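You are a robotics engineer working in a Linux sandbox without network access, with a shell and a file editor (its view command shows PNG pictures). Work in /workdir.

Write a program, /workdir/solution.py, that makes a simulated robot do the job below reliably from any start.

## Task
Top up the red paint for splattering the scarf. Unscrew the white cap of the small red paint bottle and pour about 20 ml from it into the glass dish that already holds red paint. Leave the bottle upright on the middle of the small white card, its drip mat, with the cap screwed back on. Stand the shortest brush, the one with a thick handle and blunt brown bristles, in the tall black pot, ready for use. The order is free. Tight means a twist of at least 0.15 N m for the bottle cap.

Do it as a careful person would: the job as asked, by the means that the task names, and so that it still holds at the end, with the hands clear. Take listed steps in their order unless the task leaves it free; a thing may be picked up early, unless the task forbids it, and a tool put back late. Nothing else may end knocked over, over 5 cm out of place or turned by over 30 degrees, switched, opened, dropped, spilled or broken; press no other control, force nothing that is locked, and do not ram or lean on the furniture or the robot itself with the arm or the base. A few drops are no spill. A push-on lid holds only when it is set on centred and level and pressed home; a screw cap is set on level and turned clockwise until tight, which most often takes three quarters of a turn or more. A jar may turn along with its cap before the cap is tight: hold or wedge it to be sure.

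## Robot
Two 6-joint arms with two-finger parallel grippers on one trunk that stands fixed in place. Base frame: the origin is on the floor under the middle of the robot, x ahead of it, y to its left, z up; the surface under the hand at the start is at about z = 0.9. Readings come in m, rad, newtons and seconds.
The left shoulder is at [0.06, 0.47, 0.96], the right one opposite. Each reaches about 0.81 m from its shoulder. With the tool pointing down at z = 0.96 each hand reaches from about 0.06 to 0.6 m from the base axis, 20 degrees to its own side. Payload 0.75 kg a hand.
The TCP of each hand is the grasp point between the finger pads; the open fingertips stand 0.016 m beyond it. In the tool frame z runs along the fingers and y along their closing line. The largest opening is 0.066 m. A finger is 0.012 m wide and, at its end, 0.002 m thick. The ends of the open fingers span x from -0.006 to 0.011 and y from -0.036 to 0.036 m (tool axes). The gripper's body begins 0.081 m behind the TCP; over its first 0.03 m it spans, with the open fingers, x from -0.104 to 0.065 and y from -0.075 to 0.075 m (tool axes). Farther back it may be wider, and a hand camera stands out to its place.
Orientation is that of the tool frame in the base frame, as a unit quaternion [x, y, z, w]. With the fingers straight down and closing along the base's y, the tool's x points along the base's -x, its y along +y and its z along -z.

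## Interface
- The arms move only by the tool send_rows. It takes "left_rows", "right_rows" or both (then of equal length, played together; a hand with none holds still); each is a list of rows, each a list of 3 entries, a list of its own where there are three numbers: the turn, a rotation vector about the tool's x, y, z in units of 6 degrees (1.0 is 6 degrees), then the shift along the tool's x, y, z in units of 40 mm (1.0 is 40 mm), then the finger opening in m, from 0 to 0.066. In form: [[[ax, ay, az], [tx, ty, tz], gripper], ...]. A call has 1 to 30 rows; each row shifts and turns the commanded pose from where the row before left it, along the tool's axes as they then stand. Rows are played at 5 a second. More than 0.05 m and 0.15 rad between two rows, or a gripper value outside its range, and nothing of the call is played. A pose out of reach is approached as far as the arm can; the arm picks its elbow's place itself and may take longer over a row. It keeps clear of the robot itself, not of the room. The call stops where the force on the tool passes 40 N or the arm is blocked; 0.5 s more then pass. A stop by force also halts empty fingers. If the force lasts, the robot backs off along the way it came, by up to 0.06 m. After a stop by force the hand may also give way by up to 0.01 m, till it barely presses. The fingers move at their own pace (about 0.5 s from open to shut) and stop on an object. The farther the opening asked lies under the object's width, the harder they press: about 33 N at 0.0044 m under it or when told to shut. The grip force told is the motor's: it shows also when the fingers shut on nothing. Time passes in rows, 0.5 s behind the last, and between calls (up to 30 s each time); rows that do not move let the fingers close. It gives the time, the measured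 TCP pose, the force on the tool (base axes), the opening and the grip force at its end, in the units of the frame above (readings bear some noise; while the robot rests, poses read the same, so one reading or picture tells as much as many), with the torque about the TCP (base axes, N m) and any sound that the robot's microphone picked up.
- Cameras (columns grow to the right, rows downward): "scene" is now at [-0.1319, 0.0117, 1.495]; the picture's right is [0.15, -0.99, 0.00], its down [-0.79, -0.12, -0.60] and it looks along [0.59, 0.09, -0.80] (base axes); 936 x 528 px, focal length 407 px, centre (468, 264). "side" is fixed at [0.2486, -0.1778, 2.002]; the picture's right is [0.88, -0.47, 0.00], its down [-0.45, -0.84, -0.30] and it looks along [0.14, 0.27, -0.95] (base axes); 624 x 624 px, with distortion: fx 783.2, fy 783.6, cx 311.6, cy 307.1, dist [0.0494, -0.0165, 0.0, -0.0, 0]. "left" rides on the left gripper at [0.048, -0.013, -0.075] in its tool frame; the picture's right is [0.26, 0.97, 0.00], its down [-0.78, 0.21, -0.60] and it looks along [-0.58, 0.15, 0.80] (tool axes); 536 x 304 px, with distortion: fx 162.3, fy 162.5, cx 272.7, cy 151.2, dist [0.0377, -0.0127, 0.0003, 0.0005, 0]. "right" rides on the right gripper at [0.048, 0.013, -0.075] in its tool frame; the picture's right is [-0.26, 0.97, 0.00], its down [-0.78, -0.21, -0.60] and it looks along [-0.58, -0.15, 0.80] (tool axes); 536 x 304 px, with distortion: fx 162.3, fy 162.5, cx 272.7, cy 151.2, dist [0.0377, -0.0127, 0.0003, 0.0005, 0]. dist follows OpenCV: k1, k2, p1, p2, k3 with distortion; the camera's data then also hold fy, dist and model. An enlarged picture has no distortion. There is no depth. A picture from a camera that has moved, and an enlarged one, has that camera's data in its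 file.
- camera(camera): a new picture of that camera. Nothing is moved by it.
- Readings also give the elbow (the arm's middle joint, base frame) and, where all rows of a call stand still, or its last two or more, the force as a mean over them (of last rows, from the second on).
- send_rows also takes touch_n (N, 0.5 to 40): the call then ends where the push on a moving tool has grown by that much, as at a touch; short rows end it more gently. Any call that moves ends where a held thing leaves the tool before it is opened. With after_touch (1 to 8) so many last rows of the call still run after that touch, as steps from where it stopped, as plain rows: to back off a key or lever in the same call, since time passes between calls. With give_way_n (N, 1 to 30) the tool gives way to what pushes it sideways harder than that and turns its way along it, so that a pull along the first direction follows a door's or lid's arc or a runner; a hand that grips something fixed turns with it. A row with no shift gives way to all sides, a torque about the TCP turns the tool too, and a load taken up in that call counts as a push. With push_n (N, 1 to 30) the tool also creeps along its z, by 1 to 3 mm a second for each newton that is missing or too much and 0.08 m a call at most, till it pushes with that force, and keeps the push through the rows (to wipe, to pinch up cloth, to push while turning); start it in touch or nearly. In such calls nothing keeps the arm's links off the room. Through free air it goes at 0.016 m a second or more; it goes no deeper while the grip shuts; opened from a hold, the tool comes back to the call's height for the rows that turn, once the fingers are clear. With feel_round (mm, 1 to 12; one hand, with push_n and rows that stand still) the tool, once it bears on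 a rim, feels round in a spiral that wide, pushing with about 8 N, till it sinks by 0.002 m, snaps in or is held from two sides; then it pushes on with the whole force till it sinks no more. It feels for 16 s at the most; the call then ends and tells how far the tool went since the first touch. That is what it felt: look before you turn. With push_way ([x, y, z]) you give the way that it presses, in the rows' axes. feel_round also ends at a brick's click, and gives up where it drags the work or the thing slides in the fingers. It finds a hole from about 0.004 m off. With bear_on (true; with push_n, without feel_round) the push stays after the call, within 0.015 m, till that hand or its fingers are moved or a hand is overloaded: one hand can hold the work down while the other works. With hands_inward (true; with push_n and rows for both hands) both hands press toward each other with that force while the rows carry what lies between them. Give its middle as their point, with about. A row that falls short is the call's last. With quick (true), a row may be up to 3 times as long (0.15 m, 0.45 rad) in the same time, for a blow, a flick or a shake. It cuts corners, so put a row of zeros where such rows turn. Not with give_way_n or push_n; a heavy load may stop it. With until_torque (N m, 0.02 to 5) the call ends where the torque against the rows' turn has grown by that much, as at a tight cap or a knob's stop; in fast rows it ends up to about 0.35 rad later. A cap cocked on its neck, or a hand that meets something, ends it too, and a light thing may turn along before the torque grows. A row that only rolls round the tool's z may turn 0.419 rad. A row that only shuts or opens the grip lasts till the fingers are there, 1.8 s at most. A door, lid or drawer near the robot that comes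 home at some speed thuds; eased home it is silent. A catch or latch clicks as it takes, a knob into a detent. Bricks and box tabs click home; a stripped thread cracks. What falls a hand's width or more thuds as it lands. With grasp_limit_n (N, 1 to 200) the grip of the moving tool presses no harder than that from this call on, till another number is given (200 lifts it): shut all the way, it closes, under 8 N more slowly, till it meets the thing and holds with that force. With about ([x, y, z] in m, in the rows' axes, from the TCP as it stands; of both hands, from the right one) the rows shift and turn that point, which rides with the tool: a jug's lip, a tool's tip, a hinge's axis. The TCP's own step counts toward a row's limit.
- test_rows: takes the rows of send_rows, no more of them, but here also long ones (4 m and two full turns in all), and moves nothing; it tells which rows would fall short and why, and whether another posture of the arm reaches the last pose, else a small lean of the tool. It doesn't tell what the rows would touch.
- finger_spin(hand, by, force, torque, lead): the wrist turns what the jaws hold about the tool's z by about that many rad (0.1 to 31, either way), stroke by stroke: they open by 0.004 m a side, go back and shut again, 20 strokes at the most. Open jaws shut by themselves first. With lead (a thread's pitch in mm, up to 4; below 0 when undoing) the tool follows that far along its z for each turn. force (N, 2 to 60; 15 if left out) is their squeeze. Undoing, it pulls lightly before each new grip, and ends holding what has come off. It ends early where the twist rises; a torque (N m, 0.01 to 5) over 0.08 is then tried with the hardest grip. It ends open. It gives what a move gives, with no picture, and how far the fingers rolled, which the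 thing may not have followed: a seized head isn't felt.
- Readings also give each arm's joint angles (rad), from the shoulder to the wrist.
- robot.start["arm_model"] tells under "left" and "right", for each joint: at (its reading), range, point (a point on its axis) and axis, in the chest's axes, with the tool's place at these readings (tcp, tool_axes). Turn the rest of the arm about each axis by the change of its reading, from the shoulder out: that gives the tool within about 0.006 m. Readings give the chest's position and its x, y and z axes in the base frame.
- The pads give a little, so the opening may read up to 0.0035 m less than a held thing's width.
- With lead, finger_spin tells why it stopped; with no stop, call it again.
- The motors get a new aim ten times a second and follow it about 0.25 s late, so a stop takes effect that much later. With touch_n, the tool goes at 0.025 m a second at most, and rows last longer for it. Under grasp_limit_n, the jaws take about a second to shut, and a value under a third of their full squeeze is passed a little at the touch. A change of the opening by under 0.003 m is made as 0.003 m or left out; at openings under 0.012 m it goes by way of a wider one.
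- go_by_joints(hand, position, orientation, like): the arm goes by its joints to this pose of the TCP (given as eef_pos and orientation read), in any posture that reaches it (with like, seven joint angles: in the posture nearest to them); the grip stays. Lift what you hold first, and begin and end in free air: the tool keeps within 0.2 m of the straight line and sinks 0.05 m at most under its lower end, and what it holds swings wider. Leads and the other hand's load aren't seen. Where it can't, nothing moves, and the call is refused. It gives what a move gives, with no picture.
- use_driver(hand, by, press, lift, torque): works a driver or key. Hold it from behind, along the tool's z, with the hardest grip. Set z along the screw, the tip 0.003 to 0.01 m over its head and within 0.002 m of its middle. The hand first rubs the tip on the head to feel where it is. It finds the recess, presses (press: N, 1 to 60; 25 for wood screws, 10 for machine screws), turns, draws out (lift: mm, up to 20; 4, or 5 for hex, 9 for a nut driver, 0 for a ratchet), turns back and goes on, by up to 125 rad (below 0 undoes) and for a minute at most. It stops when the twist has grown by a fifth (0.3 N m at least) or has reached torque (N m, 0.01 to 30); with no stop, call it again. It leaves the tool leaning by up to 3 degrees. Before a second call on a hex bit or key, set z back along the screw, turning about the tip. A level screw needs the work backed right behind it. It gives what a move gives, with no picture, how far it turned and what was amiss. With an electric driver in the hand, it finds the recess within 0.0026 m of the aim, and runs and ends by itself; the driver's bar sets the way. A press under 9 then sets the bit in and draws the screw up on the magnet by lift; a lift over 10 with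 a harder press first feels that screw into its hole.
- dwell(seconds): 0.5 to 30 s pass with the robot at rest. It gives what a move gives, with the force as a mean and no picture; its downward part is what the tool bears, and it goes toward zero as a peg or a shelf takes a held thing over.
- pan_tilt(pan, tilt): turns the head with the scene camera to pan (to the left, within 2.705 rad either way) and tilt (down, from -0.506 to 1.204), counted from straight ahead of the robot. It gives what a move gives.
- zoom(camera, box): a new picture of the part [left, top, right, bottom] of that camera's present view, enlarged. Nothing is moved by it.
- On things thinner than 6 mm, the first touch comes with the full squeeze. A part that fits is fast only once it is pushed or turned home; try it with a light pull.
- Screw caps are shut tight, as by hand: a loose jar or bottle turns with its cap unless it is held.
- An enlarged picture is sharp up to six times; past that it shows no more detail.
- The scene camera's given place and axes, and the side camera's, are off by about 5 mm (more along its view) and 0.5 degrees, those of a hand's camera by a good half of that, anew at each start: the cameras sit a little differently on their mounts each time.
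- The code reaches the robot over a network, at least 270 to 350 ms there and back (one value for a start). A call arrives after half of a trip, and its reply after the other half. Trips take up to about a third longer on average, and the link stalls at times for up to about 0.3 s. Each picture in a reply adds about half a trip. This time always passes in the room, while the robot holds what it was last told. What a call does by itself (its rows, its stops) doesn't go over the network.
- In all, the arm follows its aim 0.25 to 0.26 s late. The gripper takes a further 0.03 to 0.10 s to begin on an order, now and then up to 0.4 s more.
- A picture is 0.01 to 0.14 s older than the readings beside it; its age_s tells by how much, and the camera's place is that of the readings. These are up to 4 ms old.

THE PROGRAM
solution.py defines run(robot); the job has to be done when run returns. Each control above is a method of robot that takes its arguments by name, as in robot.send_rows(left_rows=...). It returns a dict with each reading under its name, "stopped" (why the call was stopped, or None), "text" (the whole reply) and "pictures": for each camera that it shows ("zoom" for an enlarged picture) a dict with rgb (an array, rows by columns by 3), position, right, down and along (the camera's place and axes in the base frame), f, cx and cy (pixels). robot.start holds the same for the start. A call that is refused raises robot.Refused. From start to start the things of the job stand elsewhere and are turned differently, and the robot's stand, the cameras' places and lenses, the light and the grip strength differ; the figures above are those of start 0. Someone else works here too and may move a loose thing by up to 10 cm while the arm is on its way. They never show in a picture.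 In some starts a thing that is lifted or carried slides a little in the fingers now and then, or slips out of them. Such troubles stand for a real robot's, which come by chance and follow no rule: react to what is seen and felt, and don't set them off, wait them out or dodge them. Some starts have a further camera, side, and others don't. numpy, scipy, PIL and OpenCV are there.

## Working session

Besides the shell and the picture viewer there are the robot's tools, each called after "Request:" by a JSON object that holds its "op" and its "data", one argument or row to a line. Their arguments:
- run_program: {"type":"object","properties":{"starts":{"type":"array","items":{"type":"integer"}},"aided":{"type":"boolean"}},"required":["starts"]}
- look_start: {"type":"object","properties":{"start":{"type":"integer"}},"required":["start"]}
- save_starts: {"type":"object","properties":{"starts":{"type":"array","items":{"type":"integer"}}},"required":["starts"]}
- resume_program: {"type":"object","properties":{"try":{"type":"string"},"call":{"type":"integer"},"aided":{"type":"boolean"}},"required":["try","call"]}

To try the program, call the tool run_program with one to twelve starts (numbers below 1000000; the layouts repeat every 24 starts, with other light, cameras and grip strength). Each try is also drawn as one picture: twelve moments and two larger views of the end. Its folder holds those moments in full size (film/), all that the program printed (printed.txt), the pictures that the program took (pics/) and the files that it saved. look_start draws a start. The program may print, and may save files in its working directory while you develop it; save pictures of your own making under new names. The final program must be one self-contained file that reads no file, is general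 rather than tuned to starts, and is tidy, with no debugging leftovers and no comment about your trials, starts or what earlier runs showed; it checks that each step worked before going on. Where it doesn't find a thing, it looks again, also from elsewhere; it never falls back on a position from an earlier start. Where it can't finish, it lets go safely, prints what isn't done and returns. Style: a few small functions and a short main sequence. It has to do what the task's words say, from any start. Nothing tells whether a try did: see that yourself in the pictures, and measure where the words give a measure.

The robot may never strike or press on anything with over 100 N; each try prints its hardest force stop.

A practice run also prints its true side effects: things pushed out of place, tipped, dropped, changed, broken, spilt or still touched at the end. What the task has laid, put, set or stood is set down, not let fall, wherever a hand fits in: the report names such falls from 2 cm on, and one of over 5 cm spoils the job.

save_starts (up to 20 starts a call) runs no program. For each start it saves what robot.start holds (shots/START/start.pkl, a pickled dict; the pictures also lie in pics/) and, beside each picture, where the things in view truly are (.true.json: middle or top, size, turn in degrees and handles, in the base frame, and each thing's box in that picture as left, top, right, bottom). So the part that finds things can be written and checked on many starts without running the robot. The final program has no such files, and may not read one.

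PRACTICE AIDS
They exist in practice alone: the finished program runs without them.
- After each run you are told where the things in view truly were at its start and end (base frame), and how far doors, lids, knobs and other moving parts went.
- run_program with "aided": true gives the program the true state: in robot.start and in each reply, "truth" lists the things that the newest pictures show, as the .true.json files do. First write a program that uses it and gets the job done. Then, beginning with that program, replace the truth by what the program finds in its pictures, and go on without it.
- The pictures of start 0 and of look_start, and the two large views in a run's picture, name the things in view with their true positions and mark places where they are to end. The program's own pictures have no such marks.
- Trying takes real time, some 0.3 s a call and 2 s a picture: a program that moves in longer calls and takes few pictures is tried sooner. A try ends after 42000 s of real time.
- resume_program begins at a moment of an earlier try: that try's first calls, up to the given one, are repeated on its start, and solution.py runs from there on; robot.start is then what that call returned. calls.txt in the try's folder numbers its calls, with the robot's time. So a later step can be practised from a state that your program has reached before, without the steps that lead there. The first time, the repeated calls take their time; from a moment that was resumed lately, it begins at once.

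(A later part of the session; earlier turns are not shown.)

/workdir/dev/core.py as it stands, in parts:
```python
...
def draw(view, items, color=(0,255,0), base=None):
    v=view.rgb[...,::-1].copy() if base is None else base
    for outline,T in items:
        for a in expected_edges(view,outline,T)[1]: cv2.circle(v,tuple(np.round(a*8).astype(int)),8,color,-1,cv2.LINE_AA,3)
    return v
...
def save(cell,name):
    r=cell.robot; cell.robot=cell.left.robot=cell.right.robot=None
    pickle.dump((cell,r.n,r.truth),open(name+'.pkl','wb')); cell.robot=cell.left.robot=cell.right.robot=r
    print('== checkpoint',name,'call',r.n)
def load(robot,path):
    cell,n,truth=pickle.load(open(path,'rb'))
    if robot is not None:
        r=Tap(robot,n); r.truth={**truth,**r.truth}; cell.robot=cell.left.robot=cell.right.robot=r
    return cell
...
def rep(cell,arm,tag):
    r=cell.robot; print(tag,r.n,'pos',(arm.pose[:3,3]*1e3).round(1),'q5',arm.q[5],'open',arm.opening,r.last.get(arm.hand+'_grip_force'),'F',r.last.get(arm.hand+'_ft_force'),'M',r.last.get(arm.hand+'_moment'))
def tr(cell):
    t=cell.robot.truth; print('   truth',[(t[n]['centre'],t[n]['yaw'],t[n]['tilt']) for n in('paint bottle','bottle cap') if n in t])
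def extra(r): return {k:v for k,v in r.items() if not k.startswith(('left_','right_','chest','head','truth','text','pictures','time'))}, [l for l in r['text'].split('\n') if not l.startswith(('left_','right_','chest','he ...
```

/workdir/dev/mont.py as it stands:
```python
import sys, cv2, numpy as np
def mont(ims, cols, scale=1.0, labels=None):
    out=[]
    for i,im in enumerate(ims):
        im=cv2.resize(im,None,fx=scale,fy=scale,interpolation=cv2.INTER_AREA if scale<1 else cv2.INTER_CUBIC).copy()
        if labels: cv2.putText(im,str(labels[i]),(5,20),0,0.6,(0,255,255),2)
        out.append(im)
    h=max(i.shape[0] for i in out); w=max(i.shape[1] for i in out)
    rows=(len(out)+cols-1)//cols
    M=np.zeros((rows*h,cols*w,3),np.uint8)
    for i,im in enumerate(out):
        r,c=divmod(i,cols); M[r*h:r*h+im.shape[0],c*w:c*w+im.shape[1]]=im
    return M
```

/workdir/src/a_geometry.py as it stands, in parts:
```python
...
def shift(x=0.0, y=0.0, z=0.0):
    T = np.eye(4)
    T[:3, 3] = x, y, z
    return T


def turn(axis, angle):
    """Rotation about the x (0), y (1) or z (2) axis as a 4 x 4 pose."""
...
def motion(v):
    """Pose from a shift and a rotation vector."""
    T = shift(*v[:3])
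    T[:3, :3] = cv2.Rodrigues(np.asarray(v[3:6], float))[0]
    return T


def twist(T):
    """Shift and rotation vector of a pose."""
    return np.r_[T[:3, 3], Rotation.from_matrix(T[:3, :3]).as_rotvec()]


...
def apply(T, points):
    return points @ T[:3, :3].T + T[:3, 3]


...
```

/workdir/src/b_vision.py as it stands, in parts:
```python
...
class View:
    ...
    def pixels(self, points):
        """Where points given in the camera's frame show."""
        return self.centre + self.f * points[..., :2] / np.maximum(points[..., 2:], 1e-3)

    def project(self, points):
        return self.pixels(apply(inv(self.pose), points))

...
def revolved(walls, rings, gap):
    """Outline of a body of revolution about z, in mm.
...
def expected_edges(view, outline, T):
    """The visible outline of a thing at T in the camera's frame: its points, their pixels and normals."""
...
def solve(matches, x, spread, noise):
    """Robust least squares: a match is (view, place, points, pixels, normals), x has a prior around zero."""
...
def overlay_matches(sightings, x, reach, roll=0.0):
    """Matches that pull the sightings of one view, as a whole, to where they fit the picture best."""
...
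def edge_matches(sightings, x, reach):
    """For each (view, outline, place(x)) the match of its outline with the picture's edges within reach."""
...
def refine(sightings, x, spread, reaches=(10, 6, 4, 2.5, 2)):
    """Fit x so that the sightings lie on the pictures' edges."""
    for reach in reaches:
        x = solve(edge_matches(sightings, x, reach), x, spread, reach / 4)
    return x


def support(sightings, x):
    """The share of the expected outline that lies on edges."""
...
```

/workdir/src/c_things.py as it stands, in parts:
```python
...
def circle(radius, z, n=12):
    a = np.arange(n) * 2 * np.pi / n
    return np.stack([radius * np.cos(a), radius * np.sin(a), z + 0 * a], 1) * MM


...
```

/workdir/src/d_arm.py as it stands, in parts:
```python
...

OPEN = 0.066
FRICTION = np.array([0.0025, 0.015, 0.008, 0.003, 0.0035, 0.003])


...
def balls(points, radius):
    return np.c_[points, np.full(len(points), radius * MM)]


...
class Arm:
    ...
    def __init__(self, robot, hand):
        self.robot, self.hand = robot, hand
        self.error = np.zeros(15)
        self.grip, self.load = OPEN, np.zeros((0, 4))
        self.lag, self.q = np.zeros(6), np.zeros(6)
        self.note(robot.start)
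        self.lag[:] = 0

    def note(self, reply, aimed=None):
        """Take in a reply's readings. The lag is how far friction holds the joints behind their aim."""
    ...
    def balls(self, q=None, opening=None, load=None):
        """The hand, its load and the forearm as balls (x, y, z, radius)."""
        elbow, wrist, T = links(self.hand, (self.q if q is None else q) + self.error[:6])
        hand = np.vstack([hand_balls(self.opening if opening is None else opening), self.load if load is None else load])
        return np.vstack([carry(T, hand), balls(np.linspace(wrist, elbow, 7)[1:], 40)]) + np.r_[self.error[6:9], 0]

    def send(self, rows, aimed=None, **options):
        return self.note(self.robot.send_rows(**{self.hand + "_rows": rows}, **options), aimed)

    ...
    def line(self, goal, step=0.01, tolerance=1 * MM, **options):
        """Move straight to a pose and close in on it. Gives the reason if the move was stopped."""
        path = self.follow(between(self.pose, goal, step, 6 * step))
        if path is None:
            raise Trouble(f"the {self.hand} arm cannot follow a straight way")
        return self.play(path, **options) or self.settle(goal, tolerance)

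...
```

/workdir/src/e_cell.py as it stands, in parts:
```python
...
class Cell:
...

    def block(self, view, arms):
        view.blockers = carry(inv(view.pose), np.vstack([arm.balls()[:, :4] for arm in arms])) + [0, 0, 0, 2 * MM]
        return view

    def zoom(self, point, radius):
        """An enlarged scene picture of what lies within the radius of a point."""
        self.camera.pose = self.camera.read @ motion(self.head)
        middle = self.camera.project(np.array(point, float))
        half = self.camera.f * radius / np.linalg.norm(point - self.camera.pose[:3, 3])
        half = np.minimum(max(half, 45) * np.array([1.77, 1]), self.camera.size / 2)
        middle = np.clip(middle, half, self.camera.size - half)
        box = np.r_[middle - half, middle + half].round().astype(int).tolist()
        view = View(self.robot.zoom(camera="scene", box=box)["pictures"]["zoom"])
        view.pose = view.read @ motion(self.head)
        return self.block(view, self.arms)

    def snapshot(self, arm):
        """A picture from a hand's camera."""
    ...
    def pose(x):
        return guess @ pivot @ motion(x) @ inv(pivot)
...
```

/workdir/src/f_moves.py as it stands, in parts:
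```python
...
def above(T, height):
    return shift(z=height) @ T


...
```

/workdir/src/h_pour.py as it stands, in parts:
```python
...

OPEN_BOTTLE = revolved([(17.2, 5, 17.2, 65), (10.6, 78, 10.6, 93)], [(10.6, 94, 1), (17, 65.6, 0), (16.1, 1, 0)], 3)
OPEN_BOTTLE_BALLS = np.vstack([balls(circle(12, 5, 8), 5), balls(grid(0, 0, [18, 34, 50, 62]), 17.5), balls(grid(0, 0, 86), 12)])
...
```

View /workdir/dev/m.png

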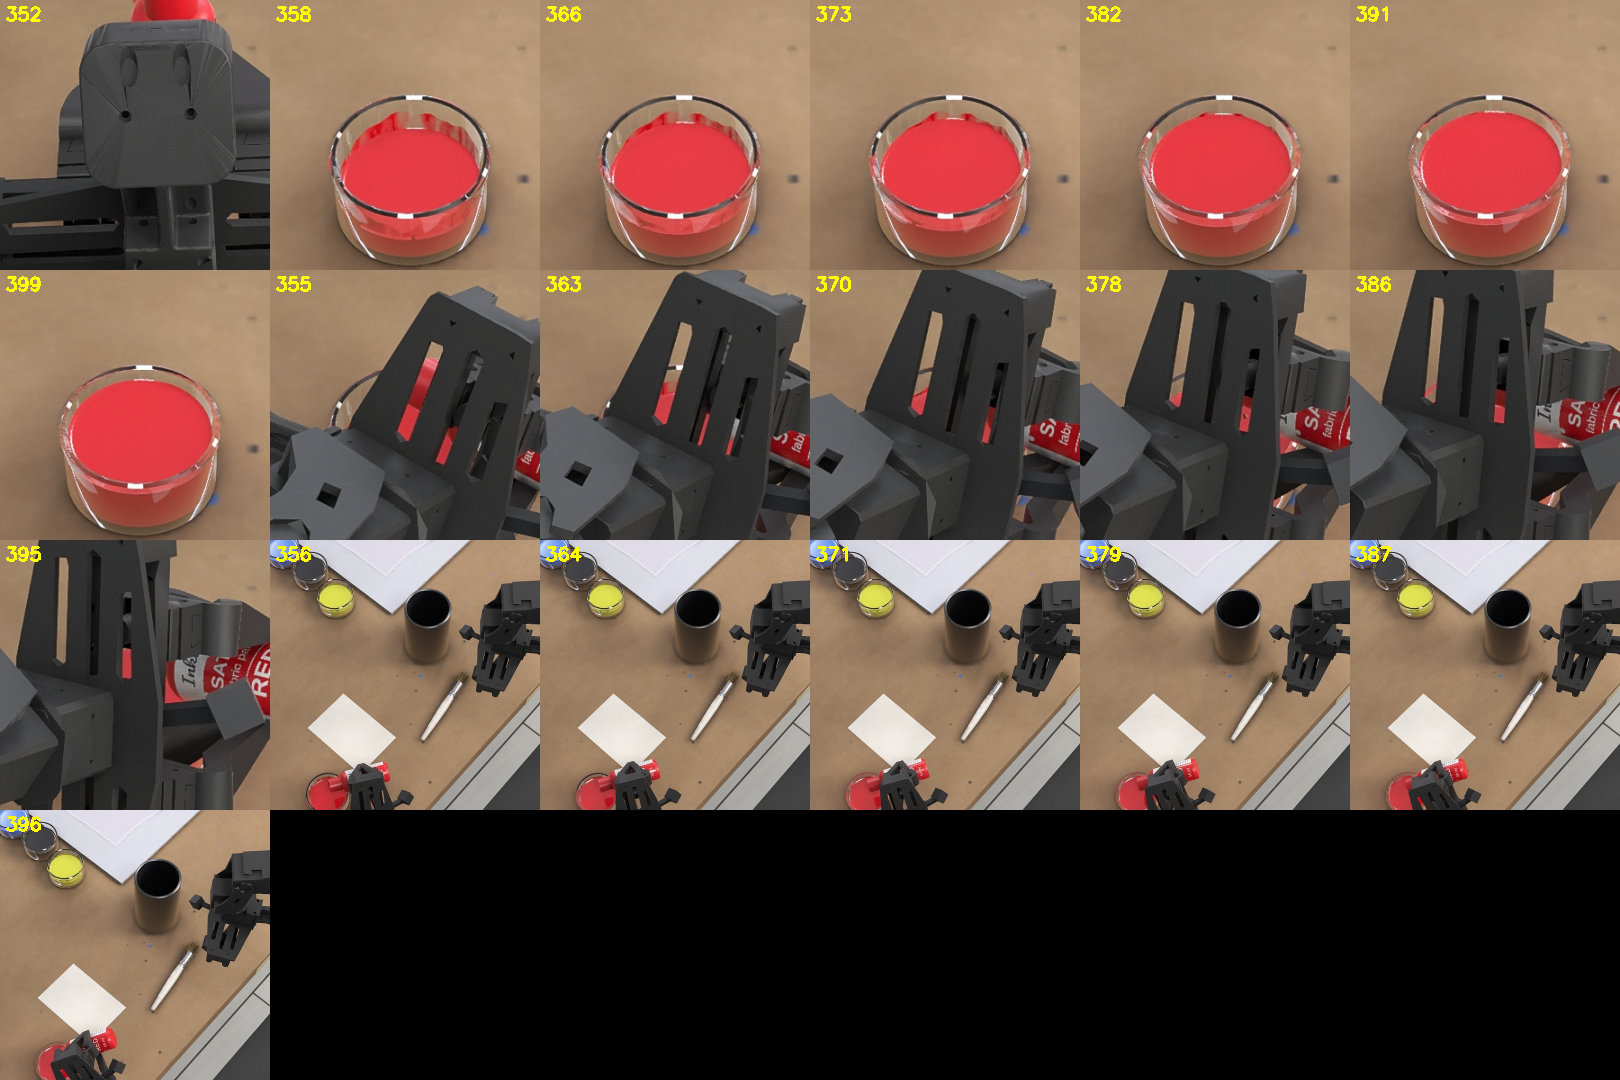

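```bash
cd /workdir; python - <<'E'
import re
s=open('src/e_cell.py').read()
s=s.replace("np.vstack([arm.balls()[:, :4] for arm in arms])","np.vstack([arm.balls(load=NOTHING) for arm in self.arms])").replace("def block(self, view, arms):","def block(self, view):").replace("self.block(view, self.arms)","self.block(view)")
open('src/e_cell.py','w').write(s)
s=open('src/d_arm.py').read()
s=s.replace("OPEN = 0.066\n","OPEN = 0.066\nNOTHING = np.zeros((0, 4))\n").replace("OPEN, np.zeros((0, 4))","OPEN, NOTHING")
open('src/d_arm.py','w').write(s)
E
cat > solution.py <<'E'
import sys; sys.path.insert(0,'/workdir/dev')
from core import *
def run(robot):
    cell=load(robot,'/workdir/runs/018_start1/poured.pkl'); L,R=cell.arms; robot=cell.robot
    old=load(None,'/workdir/runs/016_start1/spun.pkl'); L0,R0=old.left.pose,old.right.pose
    B,heading,lean=pickle.load(open('/workdir/runs/018_start1/pour.pkl','rb'))
    L.line(above(L0,.055),tolerance=.01); L.line(above(L0,.001)); R.note(robot.last)
    out=[]
    def rec(): 
        v=[cell.zoom(L.pose[:3,3]+UP*.05,.05),cell.snapshot(L),cell.snapshot(R)]; out.append((v,L.pose,R.pose,dict(robot.truth))); tr(cell)
    R.line(shift(0,0,.04)@shift(*R.pose[:3,3]*[1,1,0]-R0[:3,3]*[1,1,0])@R0,tolerance=.01)
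    R.line(above(R0,.04)); rec()
    R.line(above(R0,.025)); rec()
    pickle.dump((out,B,L0,R0),open('out.pkl','wb')); save(cell,'over')
E
```

```text
(no output)
```

Request:
{"op": "resume_program", "data": {
  "try": "018_start1",
  "call": 302,
  "aided": true
}}

```text
start 1: the program ran to its end; ended at 537 s after 28 calls; force stops 0; side effects: red bottle is still touched; red bottle/cap is still touched; picture: runs/021_start1/film.png
truly, at the start (base frame, m): paint bottle middle [0.501, -0.1, 0.948], turned -90.0 degrees; red paint dish middle [0.369, 0.02, 0.918], turned -17.0 degrees; blank gift card middle [0.425, -0.09, 0.9], turned 0.0 degrees; stencil brush middle [0.336, -0.234, 0.907], turned -80.0 degrees; brush pot middle [0.443, -0.308, 0.962], turned 169.0 degrees; bottle cap middle [0.502, -0.1, 0.988], turned -90.0 degrees; yellow paint dish middle [0.631, -0.262, 0.918], turned 70.0 degrees
truly, at the end (base frame, m): paint bottle middle [0.286, -0.072, 0.952], turned -66.0 degrees; red paint dish middle [0.369, 0.02, 0.918], turned -17.0 degrees; blank gift card middle [0.425, -0.09, 0.9], turned 0.0 degrees; stencil brush middle [0.336, -0.234, 0.907], turned -80.0 degrees; brush pot middle [0.443, -0.308, 0.962], turned 169.0 degrees; bottle cap middle [0.284, -0.073, 1.015], turned -129.0 degrees; yellow paint dish middle [0.631, -0.262, 0.918], turned 70.0 degrees; water glass middle [0.674, 0.005, 0.98], turned -90.0 degrees
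   truth [([0.286, -0.072, 0.95], -66.0, 1), ([0.284, -0.072, 1.034], -130.0, 1)]
   truth [([0.286, -0.072, 0.952], -66.0, 1), ([0.284, -0.073, 1.015], -129.0, 1)]
== checkpoint over call 330
```

```bash
cd /workdir; cat > src/i_cap.py <<'E'
# ---------------------------------------------------------------- the cap

CAP = revolved([(15.4, 79, 15.4, 96)], [(15.3, 76.9, -1), (15.1, 98.1, 1)], 2.5)


def fit_together(views, things, reach=16):
    """The poses of several (outline, guess) from pictures that show them all. The first picture's camera is trusted."""
    n, pivot = len(things), shift(z=0.085)
    spread = np.r_[[0.004, 0.004, 0.004, 0.06, 0.06, 1e-6] * n, [1e-6] * 6, ([0.002] * 3 + [0.015] * 3) * (len(views) - 1)]

    def pose(i, x):
        return things[i][1] @ pivot @ motion(x[6 * i:]) @ inv(pivot)
    sightings = [(view, things[i][0], lambda x, i=i, k=k: inv(views[k].pose @ motion(x[6 * (n + k):])) @ pose(i, x))
                 for i in range(n) for k, view in enumerate(views)]
    x = np.zeros(len(spread))
    x = solve([m for sighting in sightings for m in overlay_matches([sighting], x, reach)], x, spread, 3)
    x = refine(sightings, x, spread, (7, 4, 2.5, 2))
    global DBG; DBG = sightings, x
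    return [pose(i, x) for i in range(n)], [support([s], x) for s in sightings]
E
cd dev; cat > t10.py <<'E'
from core import *
import core
from mont import mont
out,B,L0,R0=pickle.load(open('/workdir/runs/021_start1/out.pkl','rb'))
def up(T,z): return shift(*T[:2,3],z)
B=inv(L0)@up(L0,.9025)@turn(2,np.arctan2(L0[1,2],L0[0,2])); C=inv(R0)@up(R0,R0[2,3]-.091)
ims=[]
for views,Lp,Rp,truth in out:
    (b,c),s=fit_together(views,[(OPEN_BOTTLE,Lp@B),(CAP,Rp@C)])
    print(np.round(s,2),'bottle',apply(b,UP*.047),b[:3,2],'cap',apply(c,UP*.0875),c[:3,2],'rel',apply(inv(b)@c,UP*.08)-UP*.08, twist(inv(Lp@B)@b), twist(inv(Rp@C)@c))
    print([truth[n]['centre'] for n in ('paint bottle','bottle cap')])
    sg,x=core.DBG
    for v in views:
        im=draw(v,[(o,p(x)) for w,o,p in sg if w is v])
        cc=v.project(apply(b,UP*.07)).astype(int); cc=np.clip(cc,180,v.size-180)
        ims.append(cv2.resize(im[cc[1]-180:cc[1]+180,cc[0]-180:cc[0]+180],(540,540)))
cv2.imwrite('m.png',mont(ims,3,1))
E
python t10.py
```

```text
[0.61 0.54 0.74 0.67 0.72 0.91] bottle [ 0.2876 -0.0725  0.9508] [-0.0022  0.0172  0.9998] cap [ 0.287  -0.0727  1.0327] [-0.0487 -0.0429  0.9979] rel [ 0.0001 -0.0012  0.0414] [-0.0004 -0.0009  0.0001 -0.0092 -0.0099 -0.    ] [ 0.0029  0.0035 -0.0012  0.0397 -0.0511 -0.    ]
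[[0.286, -0.072, 0.95], [0.284, -0.072, 1.034]]
[0.63 0.74 0.63 0.77 0.72 0.92] bottle [ 0.2881 -0.0723  0.9515] [0.0071 0.0241 0.9997] cap [ 0.2867 -0.0727  1.0149] [-0.0484 -0.0244  0.9985] rel [-0.0011 -0.0018  0.0229] [-0.0007 -0.0007 -0.0011 -0.0162 -0.0006 -0.    ] [ 0.0035  0.0029 -0.0005  0.0288 -0.0494 -0.    ]
[[0.286, -0.072, 0.952], [0.284, -0.073, 1.015]]
```

View /workdir/dev/m.png

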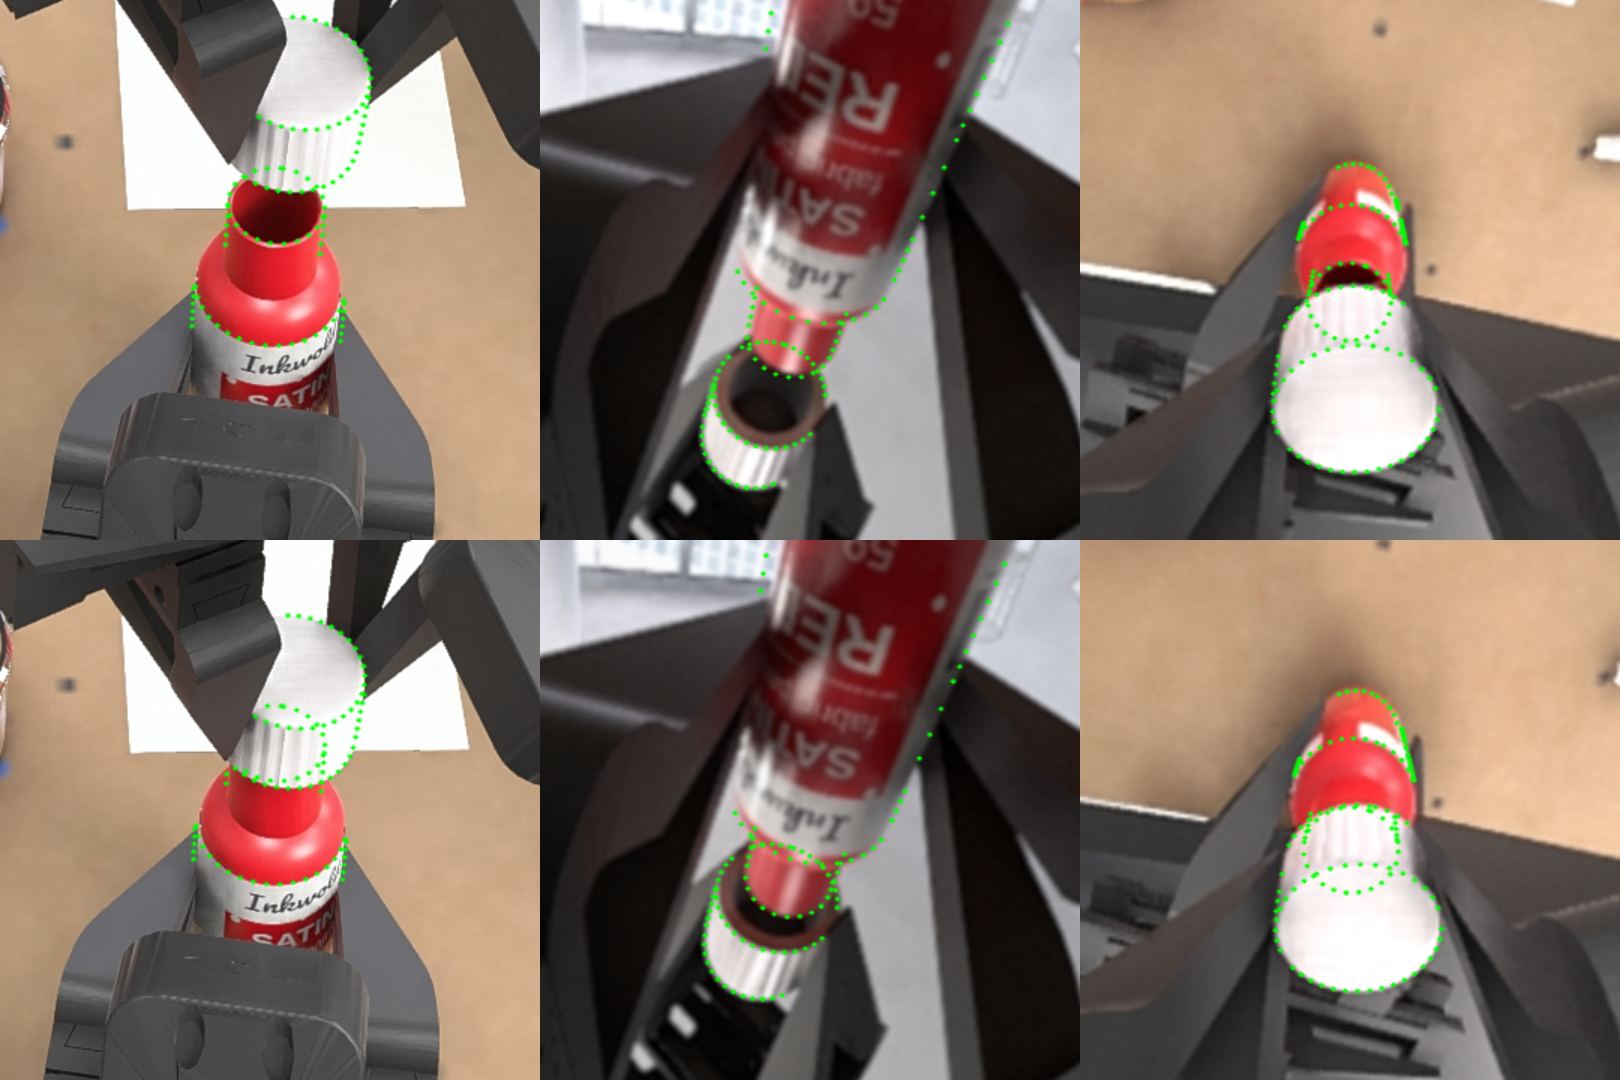

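```bash
cd /workdir/dev; cat > t11.py <<'E'
from core import *
import core
from mont import mont
from scipy.optimize import least_squares
out,B,L0,R0=pickle.load(open('/workdir/runs/021_start1/out.pkl','rb'))
def up(T,z): return shift(*T[:2,3],z)
B=inv(L0)@up(L0,.9025)@turn(2,np.arctan2(L0[1,2],L0[0,2])); C=inv(R0)@up(R0,R0[2,3]-.091)
views,Lp,Rp,truth=out[0]
(b,c),s=fit_together(views,[(OPEN_BOTTLE,Lp@B),(CAP,Rp@C)])
sg,x=core.DBG
ims=[]
for v in views:
    cc=v.project(apply(c,UP*.082)).astype(int); h=90
    im=cv2.resize(v.rgb[cc[1]-h:cc[1]+h,cc[0]-h:cc[0]+h,::-1],(1080//2*1,540),interpolation=cv2.INTER_CUBIC)
    im2=im.copy()
    for w,o,p in sg:
        if w is v:
            for a in expected_edges(v,o,p(x))[1]: cv2.circle(im2,tuple(np.round(((a-cc+h+.5)*3-.5)*8).astype(int)),8,(0,255,0),-1,cv2.LINE_AA,3)
    ims.append(np.vstack([im,im2]))
cv2.imwrite('m.png',np.hstack(ims))
E
python t11.py
```

```text
(no output)
```

View /workdir/dev/m.png

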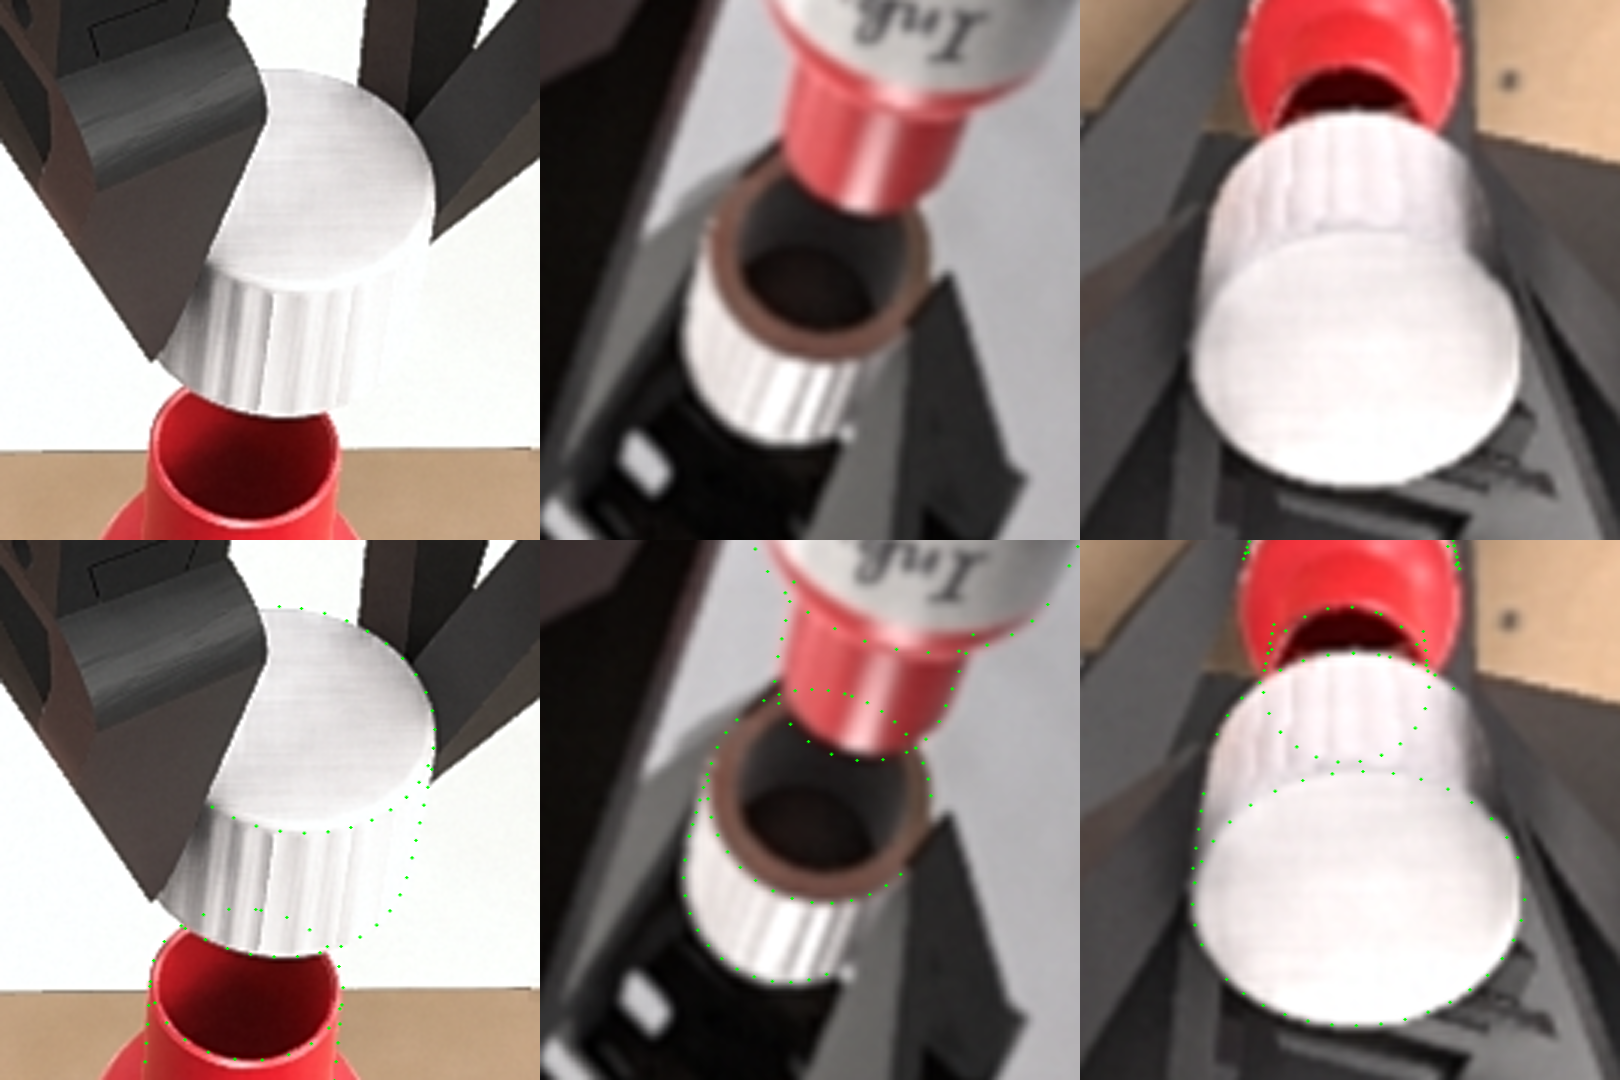

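```bash
cd /workdir/dev; cat > t12.py <<'E'
from core import *
import core
out,B,L0,R0=pickle.load(open('/workdir/runs/021_start1/out.pkl','rb'))
def up(T,z): return shift(*T[:2,3],z)
B=inv(L0)@up(L0,.9025)@turn(2,np.arctan2(L0[1,2],L0[0,2])); C=inv(R0)@up(R0,R0[2,3]-.091)
def shapes(p):
    return (revolved([(p[0],5,p[0],65),(p[1],78,p[1],93)],[(p[1],p[2],1),(p[0]-.1,p[3],0),(p[4],1,0)],2),
            revolved([(p[5],79,p[6]+.3,96)],[(p[5],76.9,-1),(p[6],p[7],1)],1.5))
def cost(p,tilt):
    sb,sc=shapes(p); tot=0; res=[]
    for views,Lp,Rp,truth in out:
        things=[(sb,Lp@B),(sc,Rp@C)]
        n, pivot = 2, shift(z=0.085)
        spread = np.r_[[0.004, 0.004, 0.004, tilt, tilt, 1e-6] * n, [1e-6] * 6, ([0.002] * 3 + [0.015] * 3) * (len(views) - 1)]
        pose=lambda i,x: things[i][1] @ pivot @ motion(x[6 * i:]) @ inv(pivot)
        sg=[(view, things[i][0], lambda x, i=i, k=k: inv(views[k].pose @ motion(x[6 * (n + k):])) @ pose(i, x)) for i in range(n) for k, view in enumerate(views)]
        x=np.zeros(len(spread)); x=solve([m for s in sg for m in overlay_matches([s],x,16)],x,spread,3); x=refine(sg,x,spread,(7,4,2.5,2))
        ms=edge_matches(sg,x,3)
        r=np.concatenate([((v.pixels(apply(pl(x),P))-px)*nn).sum(1) for v,pl,P,px,nn in ms])
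        tot+=np.log1p((r/.6)**2).mean(); b,c=pose(0,x),pose(1,x)
        res.append(np.r_[b[:2,2],c[:2,2],(apply(inv(b)@c,UP*.08)-UP*.08)*1e3,(apply(c,UP*.0875)-apply(b,UP*.047))*1e3])
    return tot,np.array(res)
p=np.array([17.2,10.6,94,65.6,16.1,15.3,15.1,98.1])
for tilt in (.004,.06): print(cost(p,tilt))
best=cost(p,.004)[0]
for step in (.4,.4,.2,.2):
    for i in range(len(p)):
        for s in (step,-step):
            q=p.copy(); q[i]+=s*(2 if i in(2,3,7) else 1); c=cost(q,.004)[0]
            if c<best: best,p=c,q; break
    print(p,best)
for tilt in (.004,.02,.06): print(cost(p,tilt))
E
time python t12.py
```

```text
(np.float64(1.925683256452253), array([[ 0.0031,  0.0076, -0.0003, -0.0053, -0.1477, -2.0985, 41.0521, -0.2977, -1.5119, 81.5666],
       [ 0.0039,  0.0112, -0.0011,  0.0037, -1.521 , -1.8645, 23.1658, -1.6264, -0.8973, 63.6864]]))
(np.float64(1.718396918350369), array([[-0.0102,  0.008 , -0.048 , -0.0487,  0.2534, -1.4057, 41.5534, -1.124 , -1.1937, 82.041 ],
       [ 0.0085,  0.0285, -0.0458, -0.0182, -1.2846, -1.805 , 22.7565, -1.4616, -0.0853, 63.2802]]))
[16.8 10.2 94.  65.6 16.1 15.3 15.1 98.1] 1.7397210623701178
[16.8  9.8 94.  65.6 16.5 15.3 14.7 98.1] 1.7132115348140335
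[16.8  9.8 94.4 65.6 16.5 15.3 14.7 98.5] 1.6890831758786509
[16.8 10.  94.4 65.6 16.7 15.3 14.7 98.5] 1.647354978646642
(np.float64(1.647354978646642), array([[ 0.0036,  0.0093,  0.0039, -0.0051, -0.4196, -1.9014, 42.0004, -0.4606, -1.1307, 82.516 ],
       [ 0.0024,  0.0122,  0.0033,  0.0035, -1.1122, -1.4854, 23.0765, -1.2068, -0.5499, 63.5906]]))
(np.float64(1.741733194683532), array([[ 0.0082,  0.0139, -0.0139, -0.0362, -0.4197, -1.6905, 41.8754, -0.2082, -0.82  , 82.3879],
       [ 0.0043,  0.0199, -0.0277, -0.005 , -1.0491, -1.533 , 23.1371, -1.2768, -0.2379, 63.6544]]))
(np.float64(1.631336035467288), array([[-0.007 ,  0.0102, -0.0535, -0.0311, -0.0149, -1.6302, 42.2495, -1.2364, -1.0648, 82.7436],
       [-0.0078,  0.0153, -0.0633, -0.0194, -0.4142, -1.2115, 22.9337, -1.5394, -0.4081, 63.4211]]))
real	0m19.905s
user	0m18.303s
sys	0m1.647s
```

```bash
cd /workdir; sed -i 's/revolved(\[(17.2, 5, 17.2, 65), (10.6, 78, 10.6, 93)\], \[(10.6, 94, 1), (17, 65.6, 0), (16.1, 1, 0)\], 3)/revolved([(17, 5, 17, 65), (10.2, 78, 10.2, 93)], [(10.2, 94.3, 1), (16.9, 65.6, 0), (16.4, 1, 0)], 3)/' src/h_pour.py
sed -i 's/0.06, 0.06, 1e-6\] \* n/0.03, 0.03, 1e-6] * n/' src/i_cap.py
cat >> src/i_cap.py <<'E'


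def roll(arm, end, pitch=0.0, rate=0.1, **options):
    """Roll the tool till its last joint reads the end angle, following a thread. Gives the reason of a stop."""
    for angle in [(end - arm.q[5]) / 2] * 2:
        rows = int(np.ceil(abs(angle) / rate))
        row = [[0, 0, angle / rows / (6 * DEG)], [0, 0, angle / rows * pitch / (2 * np.pi) / 0.04], arm.grip]
        stopped = arm.send([row] * rows, **options)["stopped"]
        if stopped:
            return stopped
    return None
E
cat > solution.py <<'E'
import sys; sys.path.insert(0,'/workdir/dev')
from core import *
def run(robot):
    cell=load(robot,'/workdir/runs/021_start1/over.pkl'); L,R=cell.arms; robot=cell.robot
    out,B,L0,R0=pickle.load(open('/workdir/runs/021_start1/out.pkl','rb'))
    def up(T,z): return shift(*T[:2,3],z)
    B=inv(L0)@up(L0,.9025)@turn(2,np.arctan2(L0[1,2],L0[0,2])); C=inv(R0)@up(R0,R0[2,3]-.091)
    def look():
        l,r=cell.snapshot(L),cell.snapshot(R)
        (b,c),s=fit_together([cell.zoom(L.pose[:3,3]+UP*.05,.05),l,r],[(OPEN_BOTTLE,L.pose@B),(CAP,R.pose@C)])
        miss=apply(b,UP*.08)-apply(c,UP*.08); rel=apply(inv(b)@c,UP*.08)-UP*.08
        print('look',np.round(s,2),rel*1e3,b[:3,2],c[:3,2]); tr(cell); return b,c,rel
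    for i in range(3):
        b,c,rel=look()
        if np.hypot(*rel[:2])<.0006: break
        R.line(shift(*-b[:3,:2]@rel[:2])@R.pose,tolerance=.0005)
    goal=shift(*-b[:3,:3]@(rel-UP*.002))@R.pose
    R.line(goal,step=.002,tolerance=.01); L.note(robot.last); rep(cell,R,'down'); rep(cell,L,' L'); print(goal[:3,3])
    look()
    save(cell,'set')
    for e in (-1.5,-.5,.5,1.5,2,2.5,2.8):
        s=roll(R,e,.0035,until_torque=.3); L.note(robot.last); rep(cell,R,'roll'); rep(cell,L,' L'); print(extra(robot.last)); cell.snapshot(R); tr(cell)
        if s: break
    look()
    save(cell,'on')
E
```

```text
(no output)
```

Request:
{"op": "resume_program", "data": {
  "try": "021_start1",
  "call": 330,
  "aided": true
}}

```text
start 1: the program ran to its end; ended at 620 s after 75 calls; force stops 0; side effects: red bottle is still touched; red bottle/cap is still touched; picture: runs/022_start1/film.png
truly, at the start (base frame, m): paint bottle middle [0.501, -0.1, 0.948], turned -90.0 degrees; red paint dish middle [0.369, 0.02, 0.918], turned -17.0 degrees; blank gift card middle [0.425, -0.09, 0.9], turned 0.0 degrees; stencil brush middle [0.336, -0.234, 0.907], turned -80.0 degrees; brush pot middle [0.443, -0.308, 0.962], turned 169.0 degrees; bottle cap middle [0.502, -0.1, 0.988], turned -90.0 degrees; yellow paint dish middle [0.631, -0.262, 0.918], turned 70.0 degrees
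truly, at the end (base frame, m): paint bottle middle [0.281, -0.071, 0.952], turned -91.0 degrees; red paint dish middle [0.369, 0.02, 0.918], turned -17.0 degrees; blank gift card middle [0.425, -0.09, 0.9], turned 0.0 degrees; stencil brush middle [0.336, -0.234, 0.907], turned -80.0 degrees; brush pot middle [0.443, -0.308, 0.962], turned 169.0 degrees; bottle cap middle [0.282, -0.071, 0.992], turned -65.0 degrees; yellow paint dish middle [0.631, -0.262, 0.918], turned 70.0 degrees; water glass middle [0.674, 0.005, 0.98], turned -90.0 degrees
-2.443]"])
   truth [([0.286, -0.071, 0.952], -66.0, 1), ([0.286, -0.071, 0.994], 118.0, 1)]
roll 382 pos [288.8 -71.8 997.5] q5 0.497 open 0.0288 32.1 F [0.6, 2.2, 3.9] M [0.18, -0.22, 0.0]
 L 382 pos [288.6 -72.  946. ] q5 -0.852 open 0.0288 29.2 F [1.0, -1.2, -3.8] M [-0.02, 0.21, 0.09]
({'stopped': None, "right joints allow a turn about the tool's z of": [2.443, -3.491]}, ["right joints allow a turn about the tool's z of: [2.443, -3.491]"])
   truth [([0.285, -0.072, 0.952], -66.0, 1), ([0.286, -0.071, 0.994], 60.0, 1)]
roll 386 pos [288.4 -71.9 997.4] q5 1.497 open 0.0288 32.0 F [-2.9, -3.0, 3.1] M [0.0, -0.08, 0.06]
 L 386 pos [288.5 -72.4 946.3] q5 -0.855 open 0.0288 28.7 F [0.0, -2.0, -4.1] M [0.04, 0.21, 0.07]
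({'stopped': None, "right joints allow a turn about the tool's z of": [1.396, -4.538]}, ["right joints allow a turn about the tool's z of: [1.396, -4.538]"])
   truth [([0.285, -0.072, 0.952], -66.0, 1), ([0.285, -0.071, 0.994], 3.0, 1)]
roll 390 pos [288.4 -71.8 997.3] q5 1.986 open 0.0288 31.3 F [0.3, 2.9, 5.2] M [-0.15, 0.01, 0.22]
 L 390 pos [288.5 -72.5 946.3] q5 -0.855 open 0.0288 29.1 F [1.0, -1.8, -4.1] M [0.02, 0.11, -0.04]
({'stopped': None, "right joints allow a turn about the tool's z of": [1.047, -5.061]}, ["right joints allow a turn about the tool's z of: [1.047, -5.061]"])
   truth [([0.285, -0.072, 0.952], -66.0, 1), ([0.285, -0.071, 0.993], -25.0, 1)]
roll 394 pos [286.9 -70.9 996.7] q5 2.48 open 0.0288 31.6 F [3.9, 9.3, 10.4] M [-0.2, 0.14, 0.44]
 L 394 pos [289.2 -72.2 946.2] q5 -0.857 open 0.0278 26.5 F [0.1, -0.8, -3.7] M [0.0, -0.14, -0.29]
({'stopped': None, "right joints allow a turn about the tool's z of": [0.524, -5.585]}, ["right joints allow a turn about the tool's z of: [0.524, -5.585]"])
   truth [([0.283, -0.071, 0.952], -79.0, 1), ([0.284, -0.071, 0.993], -53.0, 1)]
roll 398 pos [285.3 -69.7 996.4] q5 2.786 open 0.0288 31.9 F [1.1, 5.7, 7.5] M [-0.18, 0.37, 0.66]
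 L 398 pos [289.4 -72.  946.1] q5 -0.857 open 0.0274 31.1 F [0.4, 1.1, -4.3] M [0.02, -0.07, -0.21]
({'stopped': None, "right joints allow a turn about the tool's z of": [0.175, -5.76]}, ["right joints allow a turn about the tool's z of: [0.175, -5.76]"])
   truth [([0.281, -0.071, 0.952], -91.0, 2), ([0.282, -0.07, 0.993], -65.0, 1)]
look [0.23 0.65 0.58 0.   0.73 0.9 ] [-0.3645 -0.0741 -1.1133] [0.0283 0.0082 0.9996] [-0.0014 -0.0161  0.9999]
   truth [([0.281, -0.071, 0.952], -91.0, 2), ([0.282, -0.071, 0.992], -65.0, 2)]
== checkpoint on call 405
```

```bash
cd /workdir; cut -c1-330 runs/022_start1/printed.txt
```

```text
look [0.61 0.61 0.66 0.75 0.66 1.  ] [ 0.0887 -0.9202 23.5853] [-0.0101  0.0156  0.9998] [-0.0454 -0.0295  0.9985]
   truth [([0.286, -0.072, 0.953], -66.0, 1), ([0.284, -0.073, 1.014], -129.0, 1)]
look [0.47 0.61 0.72 0.79 0.73 0.96] [-1.5319 -1.395  17.4329] [-0.0111  0.0174  0.9998] [-0.0415 -0.0237  0.9989]
   truth [([0.286, -0.072, 0.954], -66.0, 1), ([0.283, -0.073, 1.013], -129.0, 1)]
look [0.64 0.6  0.67 0.81 0.76 0.94] [-0.5517 -0.6153 14.3499] [-0.0152  0.024   0.9996] [-0.043  -0.0233  0.9988]
   truth [([0.286, -0.072, 0.956], -66.0, 2), ([0.285, -0.072, 1.011], -129.0, 1)]
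down 367 pos [ 289.6  -71.6 1001.7] q5 -2.482 open 0.0288 32.5 F [4.5, 9.3, 13.2] M [-0.47, 0.19, 0.03]
 L 367 pos [289.1 -72.1 948.7] q5 -0.859 open 0.0288 29.3 F [-0.3, -3.5, -4.2] M [0.07, -0.53, 0.23]
[ 0.2895 -0.0723  1.0011]
look [0.53 0.56 0.65 0.89 0.64 0.94] [ 0.0035 -0.2608  2.3674] [0.0103 0.0111 0.9999] [-0.0389 -0.013   0.9992]
   truth [([0.286, -0.072, 0.954], -66.0, 0), ([0.286, -0.071, 0.997], -129.0, 1)]
== checkpoint set call 372
roll 374 pos [289.2 -71.6 998.6] q5 -1.504 open 0.0288 31.9 F [3.4, 6.5, 6.6] M [-0.01, 0.07, 0.07]
 L 374 pos [288.7 -71.4 946.3] q5 -0.853 open 0.0288 29.5 F [-0.3, -1.7, -4.8] M [-0.02, -0.03, 0.25]
({'stopped': None, "right joints allow a turn about the tool's z of": [4.538, -1.571]}, ["right joints allow a turn about the tool's z of: [4.538, -1.571]"])
   truth [([0.285, -0.071, 0.952], -66.0, 1), ([0.285, -0.071, 0.995], 175.0, 1)]
roll 378 pos [289.2 -71.5 997.5] q5 -0.503 open 0.0288 32.0 F [0.8, 1.7, 4.2] M [0.24, -0.17, 0.04]
 L 378 pos [288.7 -71.5 945.5] q5 -0.85 open 0.0288 29.5 F [-1.3, 0.1, -3.6] M [-0.04, 0.2, 0.11]
({'stopped': None, "right joints allow a turn about the tool's z of": [3.491, -2.443]}, ["right joints allow a turn about the tool's z of: [3.491, -2.443]"])
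   truth [([0.286, -0.071, 0.952], -66.0, 1), ([0.286, -0.071, 0.994], 118.0, 1)]
roll 382 pos [288.8 -71.8 997.5] q5 0.497 open 0.0288 32.1 F [0.6, 2.2, 3.9] M [0.18, -0.22, 0.0]
 L 382 pos [288.6 -72.  946. ] q5 -0.852 open 0.0288 29.2 F [1.0, -1.2, -3.8] M [-0.02, 0.21, 0.09]
({'stopped': None, "right joints allow a turn about the tool's z of": [2.443, -3.491]}, ["right joints allow a turn about the tool's z of: [2.443, -3.491]"])
   truth [([0.285, -0.072, 0.952], -66.0, 1), ([0.286, -0.071, 0.994], 60.0, 1)]
roll 386 pos [288.4 -71.9 997.4] q5 1.497 open 0.0288 32.0 F [-2.9, -3.0, 3.1] M [0.0, -0.08, 0.06]
 L 386 pos [288.5 -72.4 946.3] q5 -0.855 open 0.0288 28.7 F [0.0, -2.0, -4.1] M [0.04, 0.21, 0.07]
({'stopped': None, "right joints allow a turn about the tool's z of": [1.396, -4.538]}, ["right joints allow a turn about the tool's z of: [1.396, -4.538]"])
   truth [([0.285, -0.072, 0.952], -66.0, 1), ([0.285, -0.071, 0.994], 3.0, 1)]
roll 390 pos [288.4 -71.8 997.3] q5 1.986 open 0.0288 31.3 F [0.3, 2.9, 5.2] M [-0.15, 0.01, 0.22]
 L 390 pos [288.5 -72.5 946.3] q5 -0.855 open 0.0288 29.1 F [1.0, -1.8, -4.1] M [0.02, 0.11, -0.04]
({'stopped': None, "right joints allow a turn about the tool's z of": [1.047, -5.061]}, ["right joints allow a turn about the tool's z of: [1.047, -5.061]"])
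   truth [([0.285, -0.072, 0.952], -66.0, 1), ([0.285, -0.071, 0.993], -25.0, 1)]
roll 394 pos [286.9 -70.9 996.7] q5 2.48 open 0.0288 31.6 F [3.9, 9.3, 10.4] M [-0.2, 0.14, 0.44]
 L 394 pos [289.2 -72.2 946.2] q5 -0.857 open 0.0278 26.5 F [0.1, -0.8, -3.7] M [0.0, -0.14, -0.29]
({'stopped': None, "right joints allow a turn about the tool's z of": [0.524, -5.585]}, ["right joints allow a turn about the tool's z of: [0.524, -5.585]"])
   truth [([0.283, -0.071, 0.952], -79.0, 1), ([0.284, -0.071, 0.993], -53.0, 1)]
roll 398 pos [285.3 -69.7 996.4] q5 2.786 open 0.0288 31.9 F [1.1, 5.7, 7.5] M [-0.18, 0.37, 0.66]
 L 398 pos [289.4 -72.  946.1] q5 -0.857 open 0.0274 31.1 F [0.4, 1.1, -4.3] M [0.02, -0.07, -0.21]
({'stopped': None, "right joints allow a turn about the tool's z of": [0.175, -5.76]}, ["right joints allow a turn about the tool's z of: [0.175, -5.76]"])
   truth [([0.281, -0.071, 0.952], -91.0, 2), ([0.282, -0.07, 0.993], -65.0, 1)]
look [0.23 0.65 0.58 0.   0.73 0.9 ] [-0.3645 -0.0741 -1.1133] [0.0283 0.0082 0.9996] [-0.0014 -0.0161  0.9999]
   truth [([0.281, -0.071, 0.952], -91.0, 2), ([0.282, -0.071, 0.992], -65.0, 2)]
== checkpoint on call 405
```

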